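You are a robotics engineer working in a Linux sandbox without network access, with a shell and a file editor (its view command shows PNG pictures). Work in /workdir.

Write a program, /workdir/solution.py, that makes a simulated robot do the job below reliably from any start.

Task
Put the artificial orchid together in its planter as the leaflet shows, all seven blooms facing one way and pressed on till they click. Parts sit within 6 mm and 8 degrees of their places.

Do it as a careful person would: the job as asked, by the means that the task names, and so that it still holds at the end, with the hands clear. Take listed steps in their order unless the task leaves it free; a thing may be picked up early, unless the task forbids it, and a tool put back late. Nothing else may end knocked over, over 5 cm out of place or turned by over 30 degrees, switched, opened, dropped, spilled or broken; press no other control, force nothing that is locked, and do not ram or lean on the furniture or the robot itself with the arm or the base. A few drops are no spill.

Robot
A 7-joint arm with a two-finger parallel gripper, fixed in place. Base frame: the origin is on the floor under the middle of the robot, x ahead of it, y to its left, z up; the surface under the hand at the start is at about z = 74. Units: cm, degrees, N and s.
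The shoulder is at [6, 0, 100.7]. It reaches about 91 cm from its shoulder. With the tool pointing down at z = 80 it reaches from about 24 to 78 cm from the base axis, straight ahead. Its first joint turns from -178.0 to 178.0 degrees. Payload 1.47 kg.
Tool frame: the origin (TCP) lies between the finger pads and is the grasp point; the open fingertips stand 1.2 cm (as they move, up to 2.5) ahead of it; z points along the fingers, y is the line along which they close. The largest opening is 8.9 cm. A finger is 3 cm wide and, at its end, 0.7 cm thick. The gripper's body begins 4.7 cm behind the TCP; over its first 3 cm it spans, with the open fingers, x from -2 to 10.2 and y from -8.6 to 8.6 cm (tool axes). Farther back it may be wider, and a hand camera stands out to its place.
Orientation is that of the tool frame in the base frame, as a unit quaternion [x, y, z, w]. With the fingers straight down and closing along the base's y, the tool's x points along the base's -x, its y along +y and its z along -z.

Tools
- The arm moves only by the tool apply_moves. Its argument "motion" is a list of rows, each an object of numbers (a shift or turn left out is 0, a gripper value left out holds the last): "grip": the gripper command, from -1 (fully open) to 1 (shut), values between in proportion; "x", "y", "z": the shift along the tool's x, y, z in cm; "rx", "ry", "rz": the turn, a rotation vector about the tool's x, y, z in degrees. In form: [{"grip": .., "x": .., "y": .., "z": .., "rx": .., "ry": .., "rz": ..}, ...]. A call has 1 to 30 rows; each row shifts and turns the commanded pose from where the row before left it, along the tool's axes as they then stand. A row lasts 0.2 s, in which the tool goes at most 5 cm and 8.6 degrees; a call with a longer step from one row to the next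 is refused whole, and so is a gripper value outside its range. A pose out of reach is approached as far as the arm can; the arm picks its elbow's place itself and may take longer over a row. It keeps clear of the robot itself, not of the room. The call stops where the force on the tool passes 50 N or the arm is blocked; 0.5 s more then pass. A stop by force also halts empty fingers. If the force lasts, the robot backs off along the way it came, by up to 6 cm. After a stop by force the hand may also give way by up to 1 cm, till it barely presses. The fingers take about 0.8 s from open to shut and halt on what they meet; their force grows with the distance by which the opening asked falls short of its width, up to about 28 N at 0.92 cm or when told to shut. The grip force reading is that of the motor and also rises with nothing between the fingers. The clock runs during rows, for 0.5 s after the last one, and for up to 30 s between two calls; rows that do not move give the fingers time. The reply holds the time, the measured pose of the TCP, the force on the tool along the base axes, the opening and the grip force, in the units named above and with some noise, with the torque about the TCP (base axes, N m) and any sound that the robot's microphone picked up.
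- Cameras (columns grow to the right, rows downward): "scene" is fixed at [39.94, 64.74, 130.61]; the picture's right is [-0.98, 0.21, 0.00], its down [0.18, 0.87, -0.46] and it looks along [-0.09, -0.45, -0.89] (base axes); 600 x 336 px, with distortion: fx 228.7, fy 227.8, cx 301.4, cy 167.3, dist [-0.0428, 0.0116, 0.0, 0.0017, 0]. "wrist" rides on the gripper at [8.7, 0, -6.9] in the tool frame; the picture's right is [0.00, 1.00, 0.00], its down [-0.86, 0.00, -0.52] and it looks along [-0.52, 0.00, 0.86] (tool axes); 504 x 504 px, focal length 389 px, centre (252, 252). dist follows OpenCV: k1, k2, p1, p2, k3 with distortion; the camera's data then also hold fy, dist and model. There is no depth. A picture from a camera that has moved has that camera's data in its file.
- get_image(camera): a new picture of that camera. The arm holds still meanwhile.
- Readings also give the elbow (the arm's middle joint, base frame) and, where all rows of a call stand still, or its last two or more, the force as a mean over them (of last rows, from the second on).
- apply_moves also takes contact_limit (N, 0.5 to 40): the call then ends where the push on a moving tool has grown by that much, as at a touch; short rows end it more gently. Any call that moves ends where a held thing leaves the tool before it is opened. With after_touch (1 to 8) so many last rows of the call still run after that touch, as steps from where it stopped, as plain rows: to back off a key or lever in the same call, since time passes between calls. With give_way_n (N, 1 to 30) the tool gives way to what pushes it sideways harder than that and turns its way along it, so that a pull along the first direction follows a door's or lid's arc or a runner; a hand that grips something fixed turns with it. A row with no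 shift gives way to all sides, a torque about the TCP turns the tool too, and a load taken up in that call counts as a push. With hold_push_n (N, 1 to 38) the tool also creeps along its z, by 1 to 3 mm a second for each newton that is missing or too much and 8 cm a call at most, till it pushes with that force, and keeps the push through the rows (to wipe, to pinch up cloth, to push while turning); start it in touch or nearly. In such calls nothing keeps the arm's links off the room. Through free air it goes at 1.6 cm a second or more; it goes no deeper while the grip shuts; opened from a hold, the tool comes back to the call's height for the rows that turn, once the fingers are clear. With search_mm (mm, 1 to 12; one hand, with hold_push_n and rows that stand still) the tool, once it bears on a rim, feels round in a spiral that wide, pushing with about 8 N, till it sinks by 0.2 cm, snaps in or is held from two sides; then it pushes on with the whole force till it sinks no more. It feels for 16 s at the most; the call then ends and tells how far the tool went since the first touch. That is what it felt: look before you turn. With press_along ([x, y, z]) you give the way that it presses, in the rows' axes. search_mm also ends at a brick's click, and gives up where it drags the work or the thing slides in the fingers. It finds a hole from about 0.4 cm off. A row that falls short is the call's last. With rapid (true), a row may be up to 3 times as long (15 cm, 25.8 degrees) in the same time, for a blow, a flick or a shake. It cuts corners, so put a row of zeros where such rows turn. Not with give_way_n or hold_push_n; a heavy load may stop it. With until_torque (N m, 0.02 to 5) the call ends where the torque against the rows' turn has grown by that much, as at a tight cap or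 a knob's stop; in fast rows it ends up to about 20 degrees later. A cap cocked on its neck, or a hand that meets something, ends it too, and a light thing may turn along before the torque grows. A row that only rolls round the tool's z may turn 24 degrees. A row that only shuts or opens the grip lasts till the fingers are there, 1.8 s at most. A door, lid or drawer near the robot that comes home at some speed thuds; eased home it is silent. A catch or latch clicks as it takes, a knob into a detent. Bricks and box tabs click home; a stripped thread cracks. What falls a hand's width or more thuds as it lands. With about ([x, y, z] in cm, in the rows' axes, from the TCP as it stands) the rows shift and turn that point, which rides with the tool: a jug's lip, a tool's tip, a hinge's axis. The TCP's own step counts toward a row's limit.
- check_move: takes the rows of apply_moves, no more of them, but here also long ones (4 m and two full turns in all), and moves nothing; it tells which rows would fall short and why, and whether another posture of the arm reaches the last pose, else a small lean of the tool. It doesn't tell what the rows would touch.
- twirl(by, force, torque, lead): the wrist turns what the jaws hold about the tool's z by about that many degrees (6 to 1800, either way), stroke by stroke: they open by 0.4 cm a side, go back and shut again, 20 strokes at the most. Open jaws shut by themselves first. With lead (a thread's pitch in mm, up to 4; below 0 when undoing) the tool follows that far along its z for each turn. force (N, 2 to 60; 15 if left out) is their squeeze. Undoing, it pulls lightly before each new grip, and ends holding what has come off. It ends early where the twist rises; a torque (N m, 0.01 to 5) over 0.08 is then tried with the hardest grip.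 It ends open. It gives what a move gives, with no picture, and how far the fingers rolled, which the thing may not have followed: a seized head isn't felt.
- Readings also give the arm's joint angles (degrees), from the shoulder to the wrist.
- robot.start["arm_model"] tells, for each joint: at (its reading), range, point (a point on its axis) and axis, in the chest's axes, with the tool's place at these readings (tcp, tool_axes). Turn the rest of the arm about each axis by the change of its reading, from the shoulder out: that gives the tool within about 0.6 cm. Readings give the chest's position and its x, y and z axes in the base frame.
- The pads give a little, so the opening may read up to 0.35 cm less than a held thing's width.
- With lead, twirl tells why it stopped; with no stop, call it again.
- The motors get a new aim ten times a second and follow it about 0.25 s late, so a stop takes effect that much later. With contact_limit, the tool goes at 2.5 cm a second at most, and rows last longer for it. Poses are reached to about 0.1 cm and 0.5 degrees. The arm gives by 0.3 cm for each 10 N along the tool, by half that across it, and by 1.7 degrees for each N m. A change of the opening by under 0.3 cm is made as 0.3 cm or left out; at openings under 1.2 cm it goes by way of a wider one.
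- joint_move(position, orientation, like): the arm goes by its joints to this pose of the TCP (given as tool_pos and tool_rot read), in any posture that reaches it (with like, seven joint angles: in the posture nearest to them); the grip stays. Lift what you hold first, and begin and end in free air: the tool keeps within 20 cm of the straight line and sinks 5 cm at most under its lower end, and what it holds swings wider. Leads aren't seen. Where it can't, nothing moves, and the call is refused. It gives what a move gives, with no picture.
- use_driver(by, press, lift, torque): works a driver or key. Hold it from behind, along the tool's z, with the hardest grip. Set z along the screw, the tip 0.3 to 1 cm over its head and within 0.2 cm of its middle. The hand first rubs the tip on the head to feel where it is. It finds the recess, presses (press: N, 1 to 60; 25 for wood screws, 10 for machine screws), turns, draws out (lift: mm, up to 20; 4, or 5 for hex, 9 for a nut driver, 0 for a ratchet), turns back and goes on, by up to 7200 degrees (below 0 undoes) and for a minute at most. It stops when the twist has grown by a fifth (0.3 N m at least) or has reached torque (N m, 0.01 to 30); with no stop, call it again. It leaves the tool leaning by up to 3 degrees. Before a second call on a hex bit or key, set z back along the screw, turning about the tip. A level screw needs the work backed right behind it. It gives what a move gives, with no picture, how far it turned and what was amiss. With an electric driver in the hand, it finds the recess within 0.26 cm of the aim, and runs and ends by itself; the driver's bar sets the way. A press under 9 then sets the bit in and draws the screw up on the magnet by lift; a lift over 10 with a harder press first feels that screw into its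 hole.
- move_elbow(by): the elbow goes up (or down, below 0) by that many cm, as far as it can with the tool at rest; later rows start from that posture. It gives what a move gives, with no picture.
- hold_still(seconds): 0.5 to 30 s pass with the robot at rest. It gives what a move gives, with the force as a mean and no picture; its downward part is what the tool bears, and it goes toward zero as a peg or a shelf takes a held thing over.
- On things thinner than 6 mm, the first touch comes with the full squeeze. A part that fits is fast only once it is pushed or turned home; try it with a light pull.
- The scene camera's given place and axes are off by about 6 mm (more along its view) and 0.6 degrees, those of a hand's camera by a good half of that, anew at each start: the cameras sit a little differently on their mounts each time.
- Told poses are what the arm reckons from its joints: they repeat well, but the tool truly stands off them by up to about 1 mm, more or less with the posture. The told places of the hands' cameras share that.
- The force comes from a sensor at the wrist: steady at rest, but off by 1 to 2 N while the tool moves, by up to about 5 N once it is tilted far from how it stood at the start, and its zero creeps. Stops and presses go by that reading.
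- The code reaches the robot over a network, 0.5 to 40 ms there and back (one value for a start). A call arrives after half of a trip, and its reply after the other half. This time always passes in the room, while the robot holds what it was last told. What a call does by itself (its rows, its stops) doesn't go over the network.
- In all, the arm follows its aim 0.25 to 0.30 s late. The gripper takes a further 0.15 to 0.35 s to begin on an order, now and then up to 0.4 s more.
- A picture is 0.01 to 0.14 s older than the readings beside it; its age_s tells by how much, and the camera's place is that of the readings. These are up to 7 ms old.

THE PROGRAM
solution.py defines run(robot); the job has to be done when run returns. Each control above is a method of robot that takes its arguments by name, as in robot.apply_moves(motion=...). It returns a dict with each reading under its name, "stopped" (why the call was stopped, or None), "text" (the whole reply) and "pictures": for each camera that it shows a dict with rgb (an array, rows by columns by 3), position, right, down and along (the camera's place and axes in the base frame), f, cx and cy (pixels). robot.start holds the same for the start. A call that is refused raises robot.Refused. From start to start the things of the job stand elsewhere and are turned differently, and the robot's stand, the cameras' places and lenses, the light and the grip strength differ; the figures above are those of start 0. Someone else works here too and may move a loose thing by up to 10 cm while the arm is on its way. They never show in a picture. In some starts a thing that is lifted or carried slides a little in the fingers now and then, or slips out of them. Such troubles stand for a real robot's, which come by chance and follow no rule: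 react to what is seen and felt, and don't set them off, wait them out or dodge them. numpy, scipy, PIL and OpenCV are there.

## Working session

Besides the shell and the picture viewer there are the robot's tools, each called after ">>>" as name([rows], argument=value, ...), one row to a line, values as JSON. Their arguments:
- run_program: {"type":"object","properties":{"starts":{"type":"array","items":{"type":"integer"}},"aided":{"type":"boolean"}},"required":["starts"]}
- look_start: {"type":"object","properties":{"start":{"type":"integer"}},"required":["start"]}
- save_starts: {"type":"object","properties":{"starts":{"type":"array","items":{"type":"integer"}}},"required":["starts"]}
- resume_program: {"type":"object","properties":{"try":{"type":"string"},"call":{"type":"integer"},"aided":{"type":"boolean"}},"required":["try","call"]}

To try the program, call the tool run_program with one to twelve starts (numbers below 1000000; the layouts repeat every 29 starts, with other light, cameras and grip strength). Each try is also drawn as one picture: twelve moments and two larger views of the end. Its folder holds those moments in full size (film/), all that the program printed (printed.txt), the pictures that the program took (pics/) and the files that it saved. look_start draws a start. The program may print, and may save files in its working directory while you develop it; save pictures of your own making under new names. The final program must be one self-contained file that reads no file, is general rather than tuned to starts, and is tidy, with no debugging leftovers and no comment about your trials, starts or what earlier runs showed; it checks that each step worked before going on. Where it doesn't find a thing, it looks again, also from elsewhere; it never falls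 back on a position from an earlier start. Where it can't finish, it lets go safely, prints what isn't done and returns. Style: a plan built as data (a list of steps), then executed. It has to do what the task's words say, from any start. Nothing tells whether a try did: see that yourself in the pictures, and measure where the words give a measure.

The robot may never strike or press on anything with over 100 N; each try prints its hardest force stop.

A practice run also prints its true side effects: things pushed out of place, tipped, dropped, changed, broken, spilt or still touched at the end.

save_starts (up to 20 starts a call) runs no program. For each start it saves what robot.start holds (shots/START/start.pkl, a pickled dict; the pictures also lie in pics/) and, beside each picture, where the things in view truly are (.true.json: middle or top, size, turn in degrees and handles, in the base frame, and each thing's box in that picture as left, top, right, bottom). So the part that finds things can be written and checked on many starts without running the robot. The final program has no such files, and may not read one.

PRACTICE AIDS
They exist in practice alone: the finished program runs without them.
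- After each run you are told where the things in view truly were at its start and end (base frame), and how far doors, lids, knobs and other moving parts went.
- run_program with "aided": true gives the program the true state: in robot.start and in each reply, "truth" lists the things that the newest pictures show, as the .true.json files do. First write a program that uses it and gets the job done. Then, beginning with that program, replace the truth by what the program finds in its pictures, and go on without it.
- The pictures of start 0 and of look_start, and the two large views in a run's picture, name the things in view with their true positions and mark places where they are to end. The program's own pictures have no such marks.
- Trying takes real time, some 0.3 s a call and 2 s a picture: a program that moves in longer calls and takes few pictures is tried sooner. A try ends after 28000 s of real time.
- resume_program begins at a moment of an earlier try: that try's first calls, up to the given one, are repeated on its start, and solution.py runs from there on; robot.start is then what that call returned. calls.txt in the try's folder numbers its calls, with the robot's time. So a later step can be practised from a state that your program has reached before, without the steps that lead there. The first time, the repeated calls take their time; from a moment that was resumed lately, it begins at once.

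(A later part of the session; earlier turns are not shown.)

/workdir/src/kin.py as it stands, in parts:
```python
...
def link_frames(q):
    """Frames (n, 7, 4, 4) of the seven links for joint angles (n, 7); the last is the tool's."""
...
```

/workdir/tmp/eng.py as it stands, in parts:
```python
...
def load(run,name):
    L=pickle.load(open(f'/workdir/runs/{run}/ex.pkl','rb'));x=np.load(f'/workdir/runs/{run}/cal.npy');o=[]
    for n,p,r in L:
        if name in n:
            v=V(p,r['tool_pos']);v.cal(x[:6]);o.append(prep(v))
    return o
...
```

View /workdir/tmp/a.png

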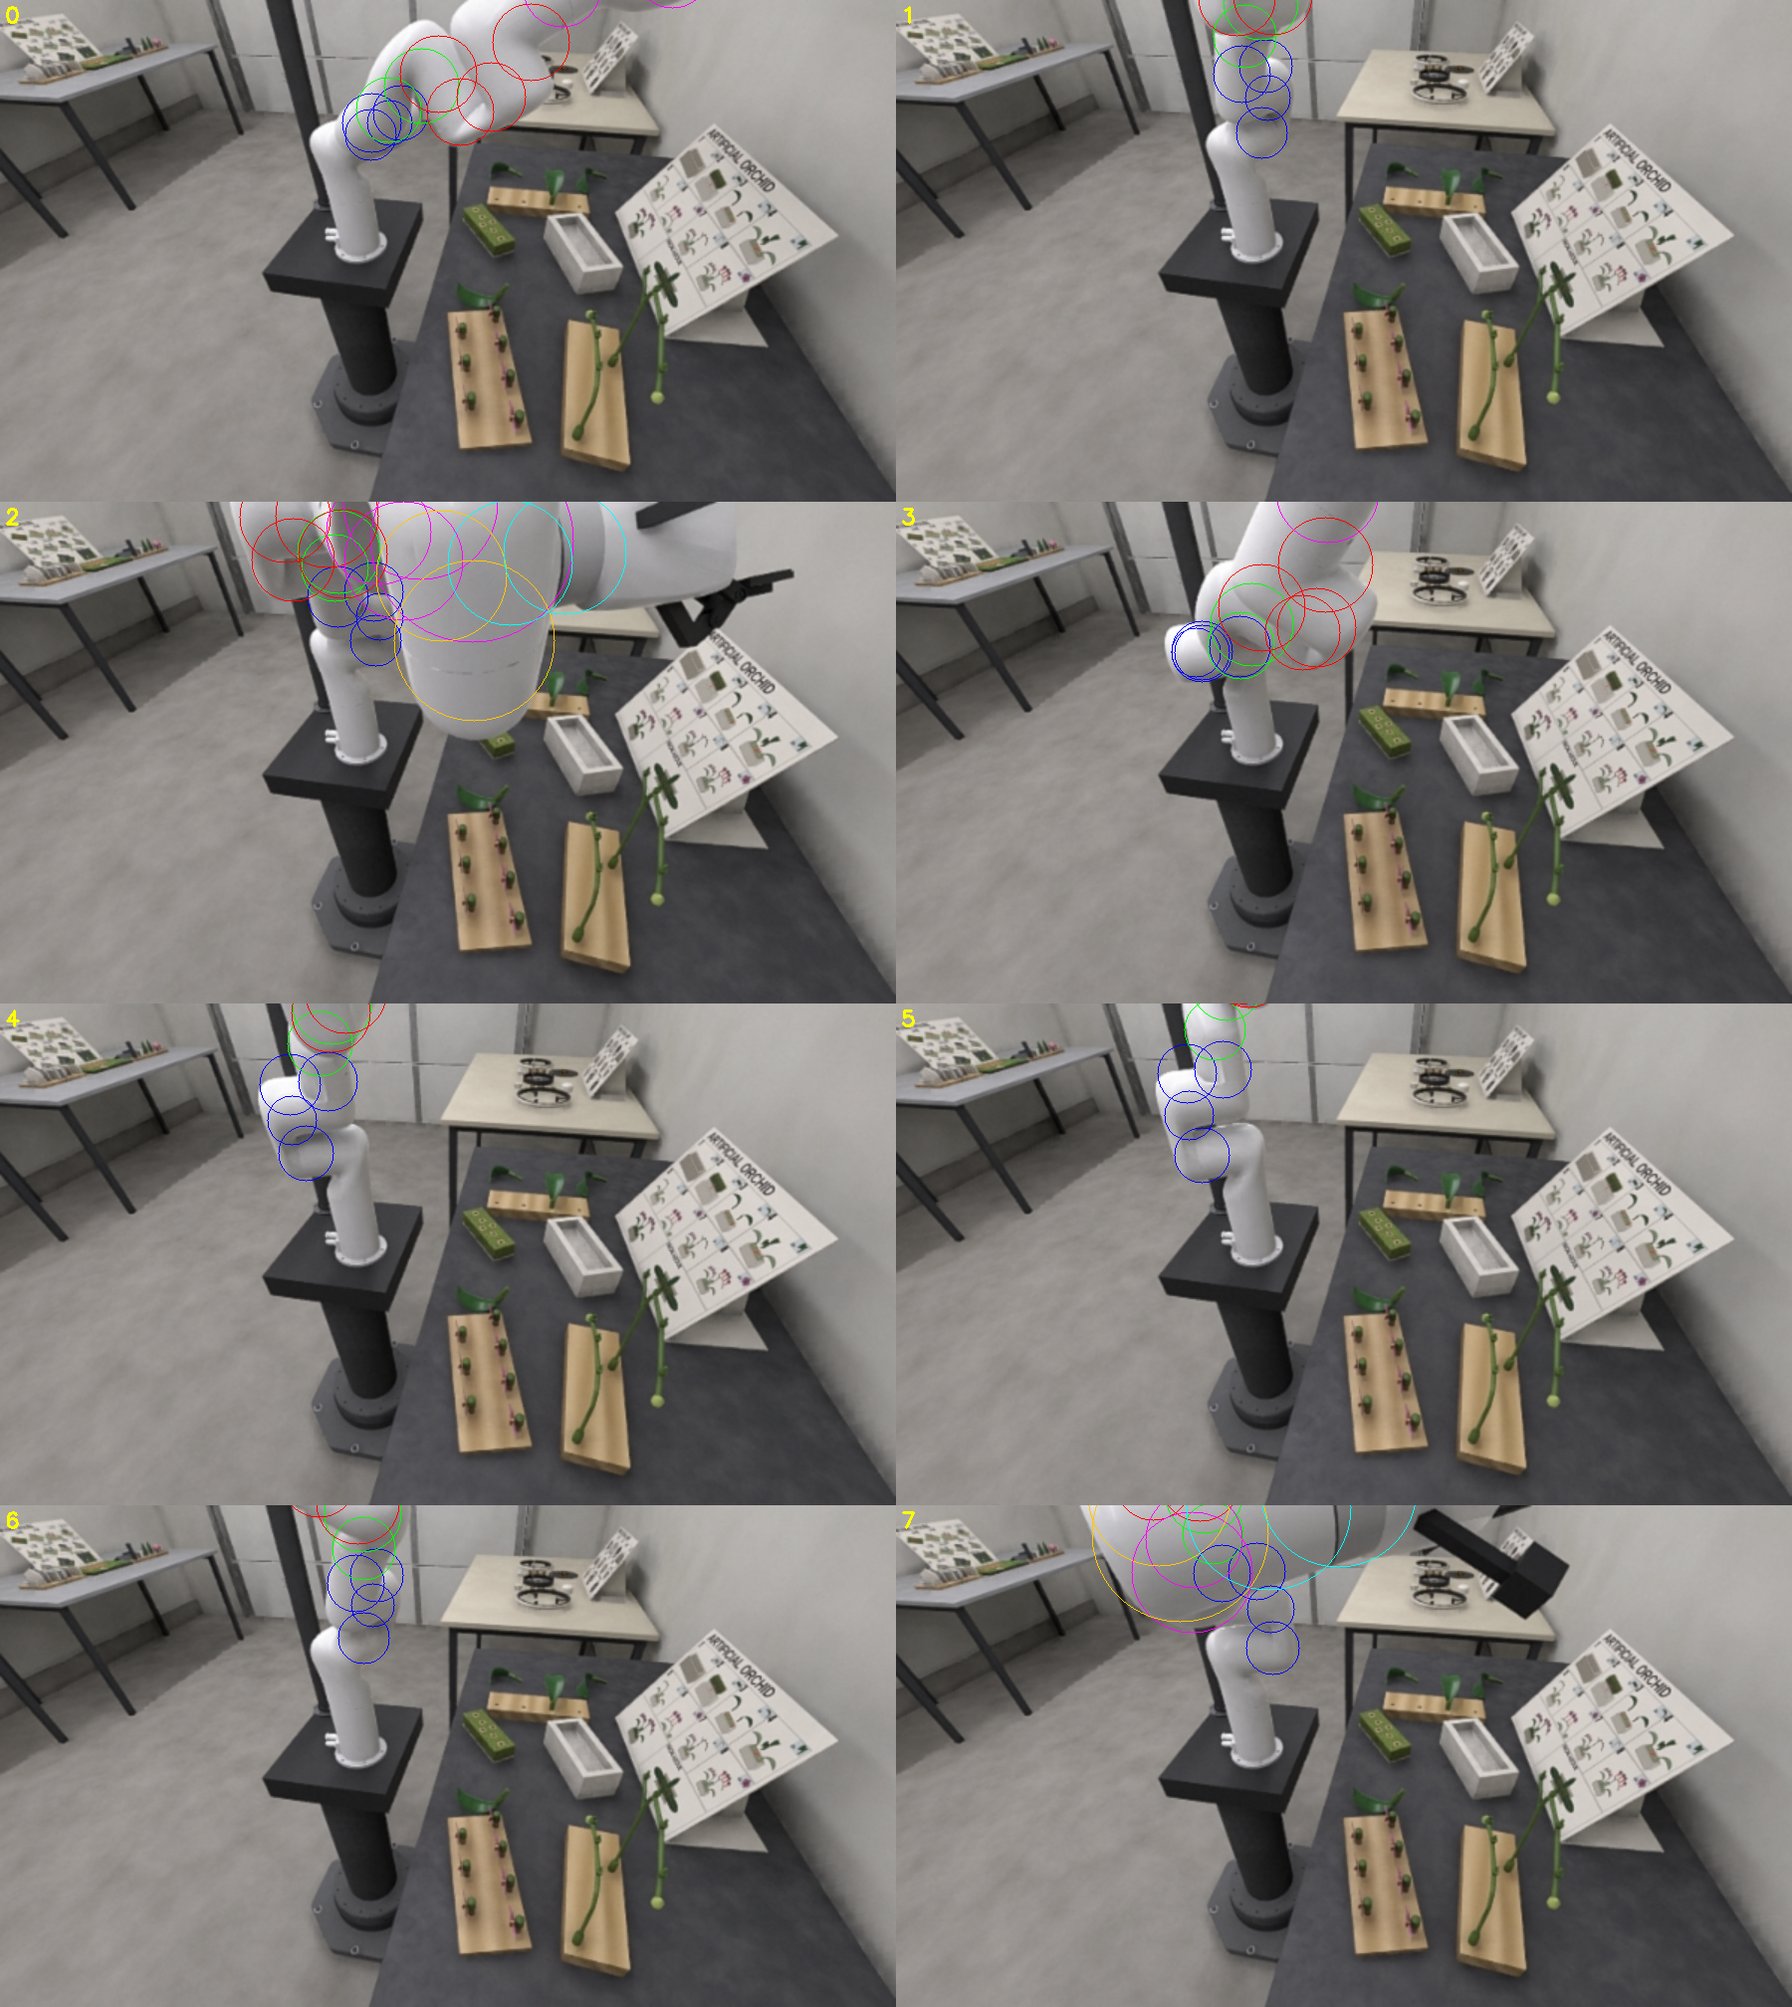

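>>> run_program(starts=[6], aided=true)

```text
start 6: the program ran to its end; ended at 356 s after 226 calls; force stops 0; side effects: none; picture: runs/015_start6/film.png
truly, at the start (base frame, cm): stone planter middle [47.6, 7.5, 77.5], turned 62.0 degrees; moss block middle [32.8, 9.2, 76.0], turned -97.0 degrees; long leaf middle [67.8, 32.7, 75.3], turned -12.0 degrees; long leaf middle [47.7, 34.2, 78.7], turned 81.0 degrees; short leaf middle [28.3, 43.3, 75.2], turned 104.0 degrees; short leaf middle [31.3, 19.9, 75.2], turned -152.0 degrees; short flower spike middle [50.1, -19.2, 82.7], turned -101.0 degrees; tall flower spike middle [55.7, -19.9, 86.7], turned -101.0 degrees; orchid bloom middle [38.8, -11.5, 78.5], turned -90.0 degrees; orchid bloom middle [38.8, -18.3, 78.5], turned -90.0 degrees; orchid bloom middle [38.9, -25.1, 78.5], turned -90.0 degrees; orchid bloom middle [38.9, -31.9, 78.5], turned -90.0 degrees; orchid bloom middle [32.0, -14.9, 78.5], turned -90.0 degrees; orchid bloom middle [32.1, -21.7, 78.5], turned -90.0 degrees; orchid bloom middle [32.1, -28.5, 78.5], turned -90.0 degrees; bloom peg block middle [35.3, -21.7, 75.9], turned -90.0 degrees
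truly, at the end (base frame, cm): stone planter middle [47.6, 7.5, 77.5], turned 62.0 degrees; moss block middle [32.8, 9.2, 76.0], turned -97.0 degrees; long leaf middle [67.8, 32.7, 75.3], turned -12.0 degrees; long leaf middle [47.7, 34.2, 78.7], turned 81.0 degrees; short leaf middle [28.3, 43.3, 75.2], turned 104.0 degrees; short leaf middle [31.3, 19.9, 75.2], turned -152.0 degrees; short flower spike middle [50.1, -19.2, 82.7], turned -101.0 degrees; tall flower spike middle [55.7, -19.9, 86.7], turned -101.0 degrees; orchid bloom middle [38.8, -11.5, 78.5], turned -90.0 degrees; orchid bloom middle [38.8, -18.3, 78.5], turned -90.0 degrees; orchid bloom middle [38.9, -25.1, 78.5], turned -90.0 degrees; orchid bloom middle [38.9, -31.9, 78.5], turned -90.0 degrees; orchid bloom middle [32.0, -14.9, 78.5], turned -90.0 degrees; orchid bloom middle [32.1, -21.7, 78.5], turned -90.0 degrees; orchid bloom middle [32.1, -28.5, 78.5], turned -90.0 degrees
1 [-27.   0.  14.  79.   2.  69. 102.] [-51.   2.  26.  79.  31.  86. 129.] [-32.5   1.7   7.   78.5  31.2  86.1 128.9]
4 [-31.   5.   3.  94.  43.  34. 154.] [ -9.   2. -12.  88.  26.  51. 123.] [-26.9   2.1   6.6  88.   25.2  50.6 123.8]
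10 [-17.  -6. -30. 116.  99.  47.  89.] [-42.  -1. -28. 103.  90.  30.  98.] [-28.9  -1.1 -40.5 103.2  89.9  30.   98.2]
51 [ 118.   -0. -122.   95.  116.  -41.   10.] [ 143.   -1. -124.  107.  134.  -57.   23.] [ 122.2   -1.  -103.2  107.5  133.3  -56.9   24.3]
65 [ 89. -19. -37. 108. 109. -55. 116.] [ 95.  -1. -64. 105. 129. -58.  99.] [ 82.9  -1.  -52.  105.7 129.  -57.6  99.1]
87 [-11.   1.  57.  97. 140. -33.   1.] [-19.   1.  83. 117. 105. -45. -22.] [  0.6   0.7  63.6 117.2 105.2 -44.5 -22. ]
104 [-133.   45.  112.  141.  -37.  -18.   71.] [-150.   66.  115.  141.  -45.    0.   81.] [-139.8   -9.4   66.6  122.7  -76.6  -73.   154.3]
138 [108. -52. -36. 124. -32.  60.  62.] [118. -77. -62. 101. -58.  39.  62.] [ 94.1 -22.5 -78.4 101.4  51.6  35.8  -5.8]
140 [  70.  -49. -112.   71.   23.   62.    7.] [ 66. -70. -90.  53. -12.  42.  17.] [  68.1  -60.9 -106.6   51.7   13.1   43.1    6.8]
149 [138. -31. -65. 105. -33.  92.  38.] [105. -61. -41. 110.   1.  86.  22.] [ 93.  -52.  -40.1 109.4  12.1  87.6  12.1]
```

```bash
cd /workdir; cat > tmp/t.py <<'E'
for f in ('base','kin','dev'): exec(open(f'/workdir/src/{f}.py').read())
log=pickle.load(open('runs/014_start13/j.pkl','rb'))[0];l2,cart=pickle.load(open('runs/015_start6/j.pkl','rb'));log+=l2
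np.set_printoptions(linewidth=200,suppress=True)
rows=[]
for k,(q0,q,res) in enumerate(log):
    F=link_frames(q0+np.linspace(0,1,21)[:,None]*(q-q0));P=F[:,6,:3,3];low=min(P[0,2],P[-1,2])
    if isinstance(res,str): e=999;er=0
    else: G=link_frames(res)[0];e=np.linalg.norm(G[3,:3,3]-F[-1,3,:3,3])+np.linalg.norm(G[4,:3,3]-F[-1,4,:3,3]);er=G[3,2,3]-low
    rows.append((round(e,1),k,'elbow',np.round(F[[0,-1],3,2,3]-low,1),round(F[:,3,2,3].min()-low,1),'wrist',np.round(F[[0,-1],4,2,3]-low,1),round(F[:,4,2,3].min()-low,1),'got',round(er,1),'low',round(low)))
for r in sorted(rows,key=lambda r:-r[0])[:32]: print(*r)
print()
for r in sorted([r for r in rows if r[0]<3],key=lambda r:min(r[4]-r[3][0],r[7]-r[6][0]) if min(r[4],r[7])<0 else 0)[:25]: print(*r)
for qa,d,qb,qc,qd in cart:
    q=np.array(qa)
    for i in range(20):
        F=link_frames(q)[0];J=np.array([np.r_[np.cross(F[i,:3,2],F[6,:3,3]-F[i,:3,3]),F[i,:3,2]*20] for i in range(7)]).T
        q=q+np.degrees(np.linalg.pinv(J)@np.r_[d/20,0,0,0])
    print(np.round(qa),np.round(np.array(qb)-q,1),np.round(np.abs(np.array(qc)-qb).max(),1),np.round(np.abs(np.array(qd)-qa).max(),1))
E
python tmp/t.py
```

```text
999 2 elbow [-32.9 -41.2] -41.2 wrist [ -2.  -19.5] -19.5 got 0 low 160
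999 5 elbow [-25.2 -32.7] -32.7 wrist [  0.3 -15.4] -15.4 got 0 low 147
999 7 elbow [-22.8 -32.3] -32.3 wrist [ -1.4 -16.6] -16.6 got 0 low 143
999 22 elbow [-15.4 -25.3] -25.3 wrist [  8.  -15.5] -15.5 got 0 low 146
999 44 elbow [-22.8 -22.5] -22.8 wrist [ 5.7 -9.3] -9.3 got 0 low 151
999 46 elbow [-11.8 -16.8] -16.8 wrist [-0.2 -8. ] -8.0 got 0 low 141
999 47 elbow [-3.8 -6.5] -6.5 wrist [  7.8 -16.1] -16.1 got 0 low 133
999 72 elbow [ 3.1 -4.5] -4.5 wrist [  4.3 -11.6] -11.6 got 0 low 126
999 77 elbow [-10.6 -12.6] -12.6 wrist [ 9.4 -4.4] -4.4 got 0 low 134
42.2 194 elbow [ 2.7 -5.4] -5.4 wrist [-5.4 -3.8] -5.4 got 9.8 low 120
33.9 228 elbow [  0.9 -11.7] -11.7 wrist [13.9  4.5] 4.5 got 7.0 low 121
26.1 39 elbow [12.   8.6] 8.6 wrist [12.5 -0.9] -0.9 got 12.6 low 117
11.7 57 elbow [ 4.7 -4.4] -4.4 wrist [23.9 24.2] 23.9 got 1.2 low 125
7.6 239 elbow [18.6 10.3] 10.3 wrist [25.  31.3] 25.0 got 13.6 low 108
4.7 230 elbow [ 4.3 -3.3] -3.3 wrist [7.9 6. ] 6.0 got -0.4 low 114
3.6 195 elbow [12.6  8.2] 8.2 wrist [ 3.  14.4] 3.0 got 9.9 low 117
3.2 40 elbow [6.4 0.6] 0.6 wrist [ 3.6 13.2] 3.6 got 2.1 low 123
2.7 227 elbow [11.5  4.9] 4.9 wrist [14.7 19.1] 14.7 got 5.9 low 116
2.7 238 elbow [19.7 17.3] 17.3 wrist [33.3 25. ] 25.0 got 18.5 low 108
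2.6 133 elbow [ 3.9 -1. ] -1.0 wrist [18.3 14.1] 14.1 got 0.1 low 126
2.5 15 elbow [-36.2 -41.6] -41.6 wrist [-15.7 -16.9] -16.9 got -41.3 low 163
2.4 11 elbow [ 1.3 -5.3] -5.3 wrist [4.2 3.8] 3.8 got -3.9 low 117
2.1 157 elbow [11.8  7.7] 7.7 wrist [15.1 12.6] 12.6 got 8.5 low 116
1.9 145 elbow [4.  2.5] 2.5 wrist [25.9 19.1] 19.1 got 3.3 low 122
1.8 232 elbow [ 2.7 12. ] 2.7 wrist [14.3 20.9] 14.3 got 12.5 low 116
1.7 121 elbow [19.4 17.9] 17.9 wrist [7.  8.4] 7.0 got 18.4 low 110
1.6 36 elbow [-29.1 -30.5] -30.5 wrist [-2.  -6.6] -6.6 got -30.4 low 145
1.6 153 elbow [10.8 12.1] 10.8 wrist [23.3 15.6] 15.6 got 12.4 low 115
1.5 79 elbow [-12.1  -9.3] -12.1 wrist [18.8 22.7] 18.8 got -8.9 low 137
1.5 139 elbow [18.6 15.4] 15.4 wrist [28.9 24.4] 24.4 got 14.9 low 111
1.5 166 elbow [14.5 16.1] 14.5 wrist [13.8 14. ] 13.8 got 16.2 low 114
1.5 212 elbow [17.1 15.9] 15.9 wrist [9.8 8. ] 8.0 got 15.6 low 113

0.3 82 elbow [ 7.3 -0.8] -0.8 wrist [36.2 -1.3] -1.3 got -0.6 low 120
0.8 23 elbow [ 3.4 -3.9] -3.9 wrist [26.8 -3.4] -3.4 got -3.6 low 127
0.5 60 elbow [-12.6 -14.9] -14.9 wrist [ 10.7 -13.3] -13.3 got -14.8 low 136
0.4 63 elbow [-10.8 -14.5] -14.5 wrist [20.5 -3. ] -3.0 got -14.5 low 138
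1.2 86 elbow [-5.9 -3.9] -5.9 wrist [  7.9 -15.3] -15.3 got -3.4 low 131
0.3 71 elbow [-5.5 -4.4] -5.5 wrist [15.1 -3.3] -3.3 got -4.4 low 134
1.4 75 elbow [ -9.5 -17.6] -17.6 wrist [21.1  3.1] 3.1 got -18.6 low 136
0.4 3 elbow [-16.2 -23.3] -23.3 wrist [14.7 -1.4] -1.4 got -23.2 low 144
0.3 45 elbow [-13.6 -11.8] -13.6 wrist [14.9 -0.2] -0.2 got -11.8 low 141
0.3 20 elbow [-16.4 -20.5] -20.5 wrist [ 4.8 -8.5] -8.5 got -20.5 low 147
0.2 69 elbow [ 2.5 -2.7] -2.7 wrist [  3.3 -10. ] -10.0 got -2.8 low 128
0.4 35 elbow [-27.  -32.6] -32.6 wrist [ 6.6 -5.6] -5.6 got -32.6 low 149
0.4 54 elbow [-19.4 -20.1] -20.1 wrist [10.1 -0.8] -0.8 got -20.1 low 149
1.2 58 elbow [-16.  -21.3] -21.3 wrist [ 8.3 -2. ] -2.0 got -20.7 low 142
1.3 184 elbow [15.   9.6] 9.6 wrist [ 3.3 -6.9] -6.9 got 10.1 low 115
0.2 149 elbow [ -3.3 -11. ] -11.0 wrist [17.1  8.7] 8.7 got -11.0 low 120
0.2 179 elbow [17.1 17.2] 17.1 wrist [ 6.3 -1.7] -1.7 got 17.2 low 113
0.3 25 elbow [-9.7 -8. ] -9.7 wrist [ -5.8 -13.5] -13.5 got -8.0 low 132
1.0 41 elbow [-11.2  -9.5] -11.2 wrist [ 0.5 -7.1] -7.1 got -9.7 low 137
0.2 85 elbow [-29.  -34.5] -34.5 wrist [-13.7 -20.7] -20.7 got -34.5 low 159
0.2 14 elbow [-39.3 -36.2] -39.3 wrist [ -9.2 -15.8] -15.8 got -36.2 low 163
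2.4 11 elbow [ 1.3 -5.3] -5.3 wrist [4.2 3.8] 3.8 got -3.9 low 117
0.5 13 elbow [-37.4 -41.9] -41.9 wrist [ -5.4 -11.8] -11.8 got -41.7 low 165
0.1 84 elbow [-30.6 -29.3] -30.6 wrist [ -8.4 -13.9] -13.9 got -29.3 low 160
2.5 15 elbow [-36.2 -41.6] -41.6 wrist [-15.7 -16.9] -16.9 got -41.3 low 163
[-44. -10. -14. 105.   4.  37.  92.] [ -0.2   2.2  -0.9 -37.2   3.1   0.8  -0.5] 0.1 1.2
[-22.  21. -66.  97.  95.  32. 101.] [ -3.9   2.3   1.3 -21.    0.7   1.4   0.6] 0.0 1.8
[ 34. -14. -74. 104. 123. -26.   5.] [  2.8   1.2  -2.8 -15.1  -0.1   0.4  -0.8] 0.1 1.3
[ 45.  16. -72. 112. 133. -62.  37.] [ -8.8   4.9   5.  -35.8   3.7   1.4  -3.6] 0.1 1.0
[ 62.  22. -47. 105. 115. -56. -12.] [ -6.5   4.5   5.  -50.5   4.5  -0.6  -2.9] 0.2 1.4
[ 67.   8. -81. 127. 104. -83.  28.] [ -2.4   0.2   0.4 -37.9   3.3  -0.3  -0.3] 0.0 2.8
[  60.   33. -109.  102.  157.  -18.   46.] [-11.9  -2.8  15.5 -41.9  -8.   -2.2   4.2] 0.2 10.6
[ 90.  11. -97. 110. 102. -71.  22.] [ -4.1  -0.1   1.  -41.    3.3  -1.5  -0.7] 0.1 3.8
[ 121.  -43. -126.   53.  158.  -44.   36.] [  2.5  -6.3  12.2  50.3 -19.2  -3.9   9.5] 0.1 16.8
[128. -80. -50.  56. 121. -56. 160.] [ -0.9   1.8   6.  -62.8  -1.3  -2.6  -3.8] 2.9 11.7
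[ 83.  -1. -52. 106. 129. -58.  99.] [-1.6  0.6  1.  -5.3  1.4  0.2 -1.3] 0.1 3.0
[132. -46. -28. 123. 134. -25.  51.] [  0.8   2.   -1.4 -32.1  -1.    0.4  -0.6] 0.1 0.4
[ 23. -37.  23. 138. 160.  16.  67.] [  0.5  -0.1   0.4 -11.3   0.5   0.2   0.2] 0.1 0.2
[ -9.  11.  46.  81. 127. -22.   7.] [ 12.9   8.5   1.8 -54.9  -7.3  -6.7  -3.8] 0.1 1.5
[ 14. -11.  25. 146. 109. -90. -50.] [-78.3 -27.4  69.1 -35.3  13.5  21.2 -11.2] 0.2 49.9
[-83.   7.  82. 119.  20. -28.  41.] [  8.1   2.4  -5.5 -34.2   2.9  -0.2  -3. ] 0.2 0.7
[-133.   23.  104.  132.  -16.   -3.   64.] [  1.   -0.8  -1.3 -10.9   0.7   0.   -1.1] 0.1 0.6
[ -84.   13.   42.  100. -101.  -44.  113.] [ 2.9  0.3  0.1 32.2 -4.5  0.9  0.3] 0.1 2.1
[ -42.  -14.  -18.  107. -112.  -42.   77.] [ -0.4   0.7  -1.1 -28.7   2.   -0.7   0.3] 0.0 0.7
[  35.  -15.  -46.  112. -128.  -32.   84.] [ -1.5   2.8  -1.6 -20.    5.4  -2.5  -1. ] 0.1 1.1
[  37.    9.  -81.  110. -112.   39.   78.] [ -4.9   5.1   2.1 -11.    2.3  -4.1   1.2] 0.1 0.9
[  78.    6.  -66.  123. -108.   51.   82.] [ -3.5   2.5   1.1 -25.3   0.6  -1.1   0.3] 0.1 1.9
[108. -52. -36. 124. -31.  60.  62.] [ -0.    1.5  -0.5 -13.4  -0.2  -0.4  -0.3] 0.1 0.1
[149. -41. -91.  84.  -9. 104.  56.] [  2.6  -0.5   0.2 -40.3  -2.    1.1  -0.1] 0.1 0.3
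[ 93. -52. -40. 109.  12.  88.  12.] [ -1.    1.6  -0.8 -21.9   0.2   0.6  -0.8] 0.1 0.8
```

```bash
cd /workdir; cat > tmp/t.py <<'E'
for f in ('base','kin','dev'): exec(open(f'/workdir/src/{f}.py').read())
l2,cart=pickle.load(open('runs/015_start6/j.pkl','rb'))
np.set_printoptions(linewidth=200,suppress=True)
for qa,d,qb,qc,qd in cart:
    q=np.array(qa)
    for i in range(20):
        F=link_frames(q)[0];J=np.array([np.r_[np.cross(F[i,:3,2],F[6,:3,3]-F[i,:3,3]),F[i,:3,2]*20] for i in range(7)]).T;J[:,3]*=-1
        q=q+np.degrees(np.linalg.pinv(J)@np.r_[d/20,0,0,0])
    print(np.round(qa),np.round(np.array(qb)-qa),np.round(np.array(qb)-q,1),np.round(np.abs(np.array(qc)-qb).max(),1),np.round(np.abs(np.array(qd)-qa).max(),1))
E
python tmp/t.py
```

```text
[-44. -10. -14. 105.   4.  37.  92.] [ -2.  15.  -5. -20.  12.   7. -10.] [ 0.5  0.1 -0.3 -0.1  0.   0.1  0.2] 0.1 1.2
[-22.  21. -66.  97.  95.  32. 101.] [ -1.   7.   1. -12.  -8.   0.  16.] [-0.8 -0.3  0.8 -0.4 -0.5 -0.2  0.1] 0.0 1.8
[ 34. -14. -74. 104. 123. -26.   5.] [ -1.  -5.  11.  -8.   1. -15.  -5.] [ 0.2 -0.1 -0.1  0.1 -0.5  0.   0.4] 0.1 1.3
[ 45.  16. -72. 112. 133. -62.  37.] [-12.   5.   9. -21.   8.  -9. -14.] [-1.1 -0.   1.2 -0.6 -0.2 -0.4 -0.1] 0.1 1.0
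[ 62.  22. -47. 105. 115. -56. -12.] [-18.  10.   9. -29.  12.  -2. -20.] [-0.9 -0.1  1.2 -0.9 -0.1 -0.6 -0.2] 0.2 1.4
[ 67.   8. -81. 127. 104. -83.  28.] [-30.  20.  16. -20.  11.  16. -11.] [ 0.3 -0.4  0.  -0.  -0.2 -0.6  0.2] 0.0 2.8
[  60.   33. -109.  102.  157.  -18.   46.] [-20.  -8.  25. -24.  -9. -16.   2.] [-0.5 -2.6  4.7  0.6 -8.8 -1.1  6.3] 0.2 10.6
[ 90.  11. -97. 110. 102. -71.  22.] [-46.  15.  31. -22.  14.  11. -10.] [-0.2 -0.3  0.4 -0.3 -0.6 -1.1  0.1] 0.1 3.8
[ 121.  -43. -126.   53.  158.  -44.   36.] [-24.  10.  23.  23.  -5.   3.   8.] [ -4.1  -5.1  12.4   1.  -15.7  -1.6  10.7] 0.1 16.8
[128. -80. -50.  56. 121. -56. 160.] [ 19.   9.   5. -34.  -4.  -8. -14.] [ -4.7   0.9 -10.2  -0.   11.7  -0.1  -2.6] 2.9 11.7
[ 83.  -1. -52. 106. 129. -58.  99.] [ -5.  -5.  -4.  -3.   1.   2. -12.] [-1.7  0.3  1.2 -0.5  0.9  0.1 -1. ] 0.1 3.0
[132. -46. -28. 123. 134. -25.  51.] [  9.   9.  -0. -17.   2.  -9.  -0.] [ 0.1 -0.1 -0.3  0.1  0.2  0.1 -0.3] 0.1 0.4
[ 23. -37.  23. 138. 160.  16.  67.] [  4.   8. -12.  -6. -16.   3.   7.] [-0.  -0.  -0.   0.  -0.1  0.1  0. ] 0.1 0.2
[ -9.  11.  46.  81. 127. -22.   7.] [  1.  22.  15. -35.  -0. -18. -26.] [ 0.6  0.4  0.5 -0.5 -0.9 -0.3  0.1] 0.1 1.5
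[ 14. -11.  25. 146. 109. -90. -50.] [-78. -13.  70. -19.  12.  14. -12.] [-78.9 -28.7  68.6  -3.   14.6  21.6 -11.9] 0.2 49.9
[-83.   7.  82. 119.  20. -28.  41.] [ 27.   9. -26. -19.   9.   9. -16.] [-0.1 -0.1  0.  -0.1 -0.4  0.2  0.6] 0.2 0.7
[-133.   23.  104.  132.  -16.   -3.   64.] [-10.  -4.  17.  -6.   0.   9.   8.] [-0.1  0.   0.3 -0.   0.3  0.3 -0.4] 0.1 0.6
[ -84.   13.   42.  100. -101.  -44.  113.] [ -8. -16.  -5.  16.   9. -15.  -6.] [ 1.3 -0.1 -1.2 -0.1 -0.3  0.   0.6] 0.1 2.1
[ -42.  -14.  -18.  107. -112.  -42.   77.] [ -3.  15.  -7. -15.   7. -10.  -4.] [ 0.   0.2 -0.3 -0.4 -0.1 -0.3  0.4] 0.0 0.7
[  35.  -15.  -46.  112. -128.  -32.   84.] [  0.  15. -18. -10.  17. -19. -14.] [-1.8  0.8  1.2 -0.3  0.6 -0.7  0.1] 0.1 1.1
[  37.    9.  -81.  110. -112.   39.   78.] [  7.  -3.   1.  -6.  10.   6. -14.] [-1.1  0.4  1.  -0.2  0.3 -0.   0.2] 0.1 0.9
[  78.    6.  -66.  123. -108.   51.   82.] [ -5.  12.   6. -14.  15.  -5.  -8.] [-0.5 -0.3  0.8 -0.1 -0.1  0.5 -0.2] 0.1 1.9
[108. -52. -36. 124. -31.  60.  62.] [-2. -3.  8. -7.  4. 12. -0.] [-0.1  0.1  0.1 -0.   0.  -0.  -0.1] 0.1 0.1
[149. -41. -91.  84.  -9. 104.  56.] [ 25.  -7. -11. -22.  -5.   5.   4.] [ 0.4 -0.1 -0.1 -0.5 -0.1  0.3 -0.1] 0.1 0.3
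[ 93. -52. -40. 109.  12.  88.  12.] [  3.   8.   4. -12.   5.   3.   6.] [-1.   0.5 -0.  -0.4  0.9  0.4 -0.6] 0.1 0.8
```

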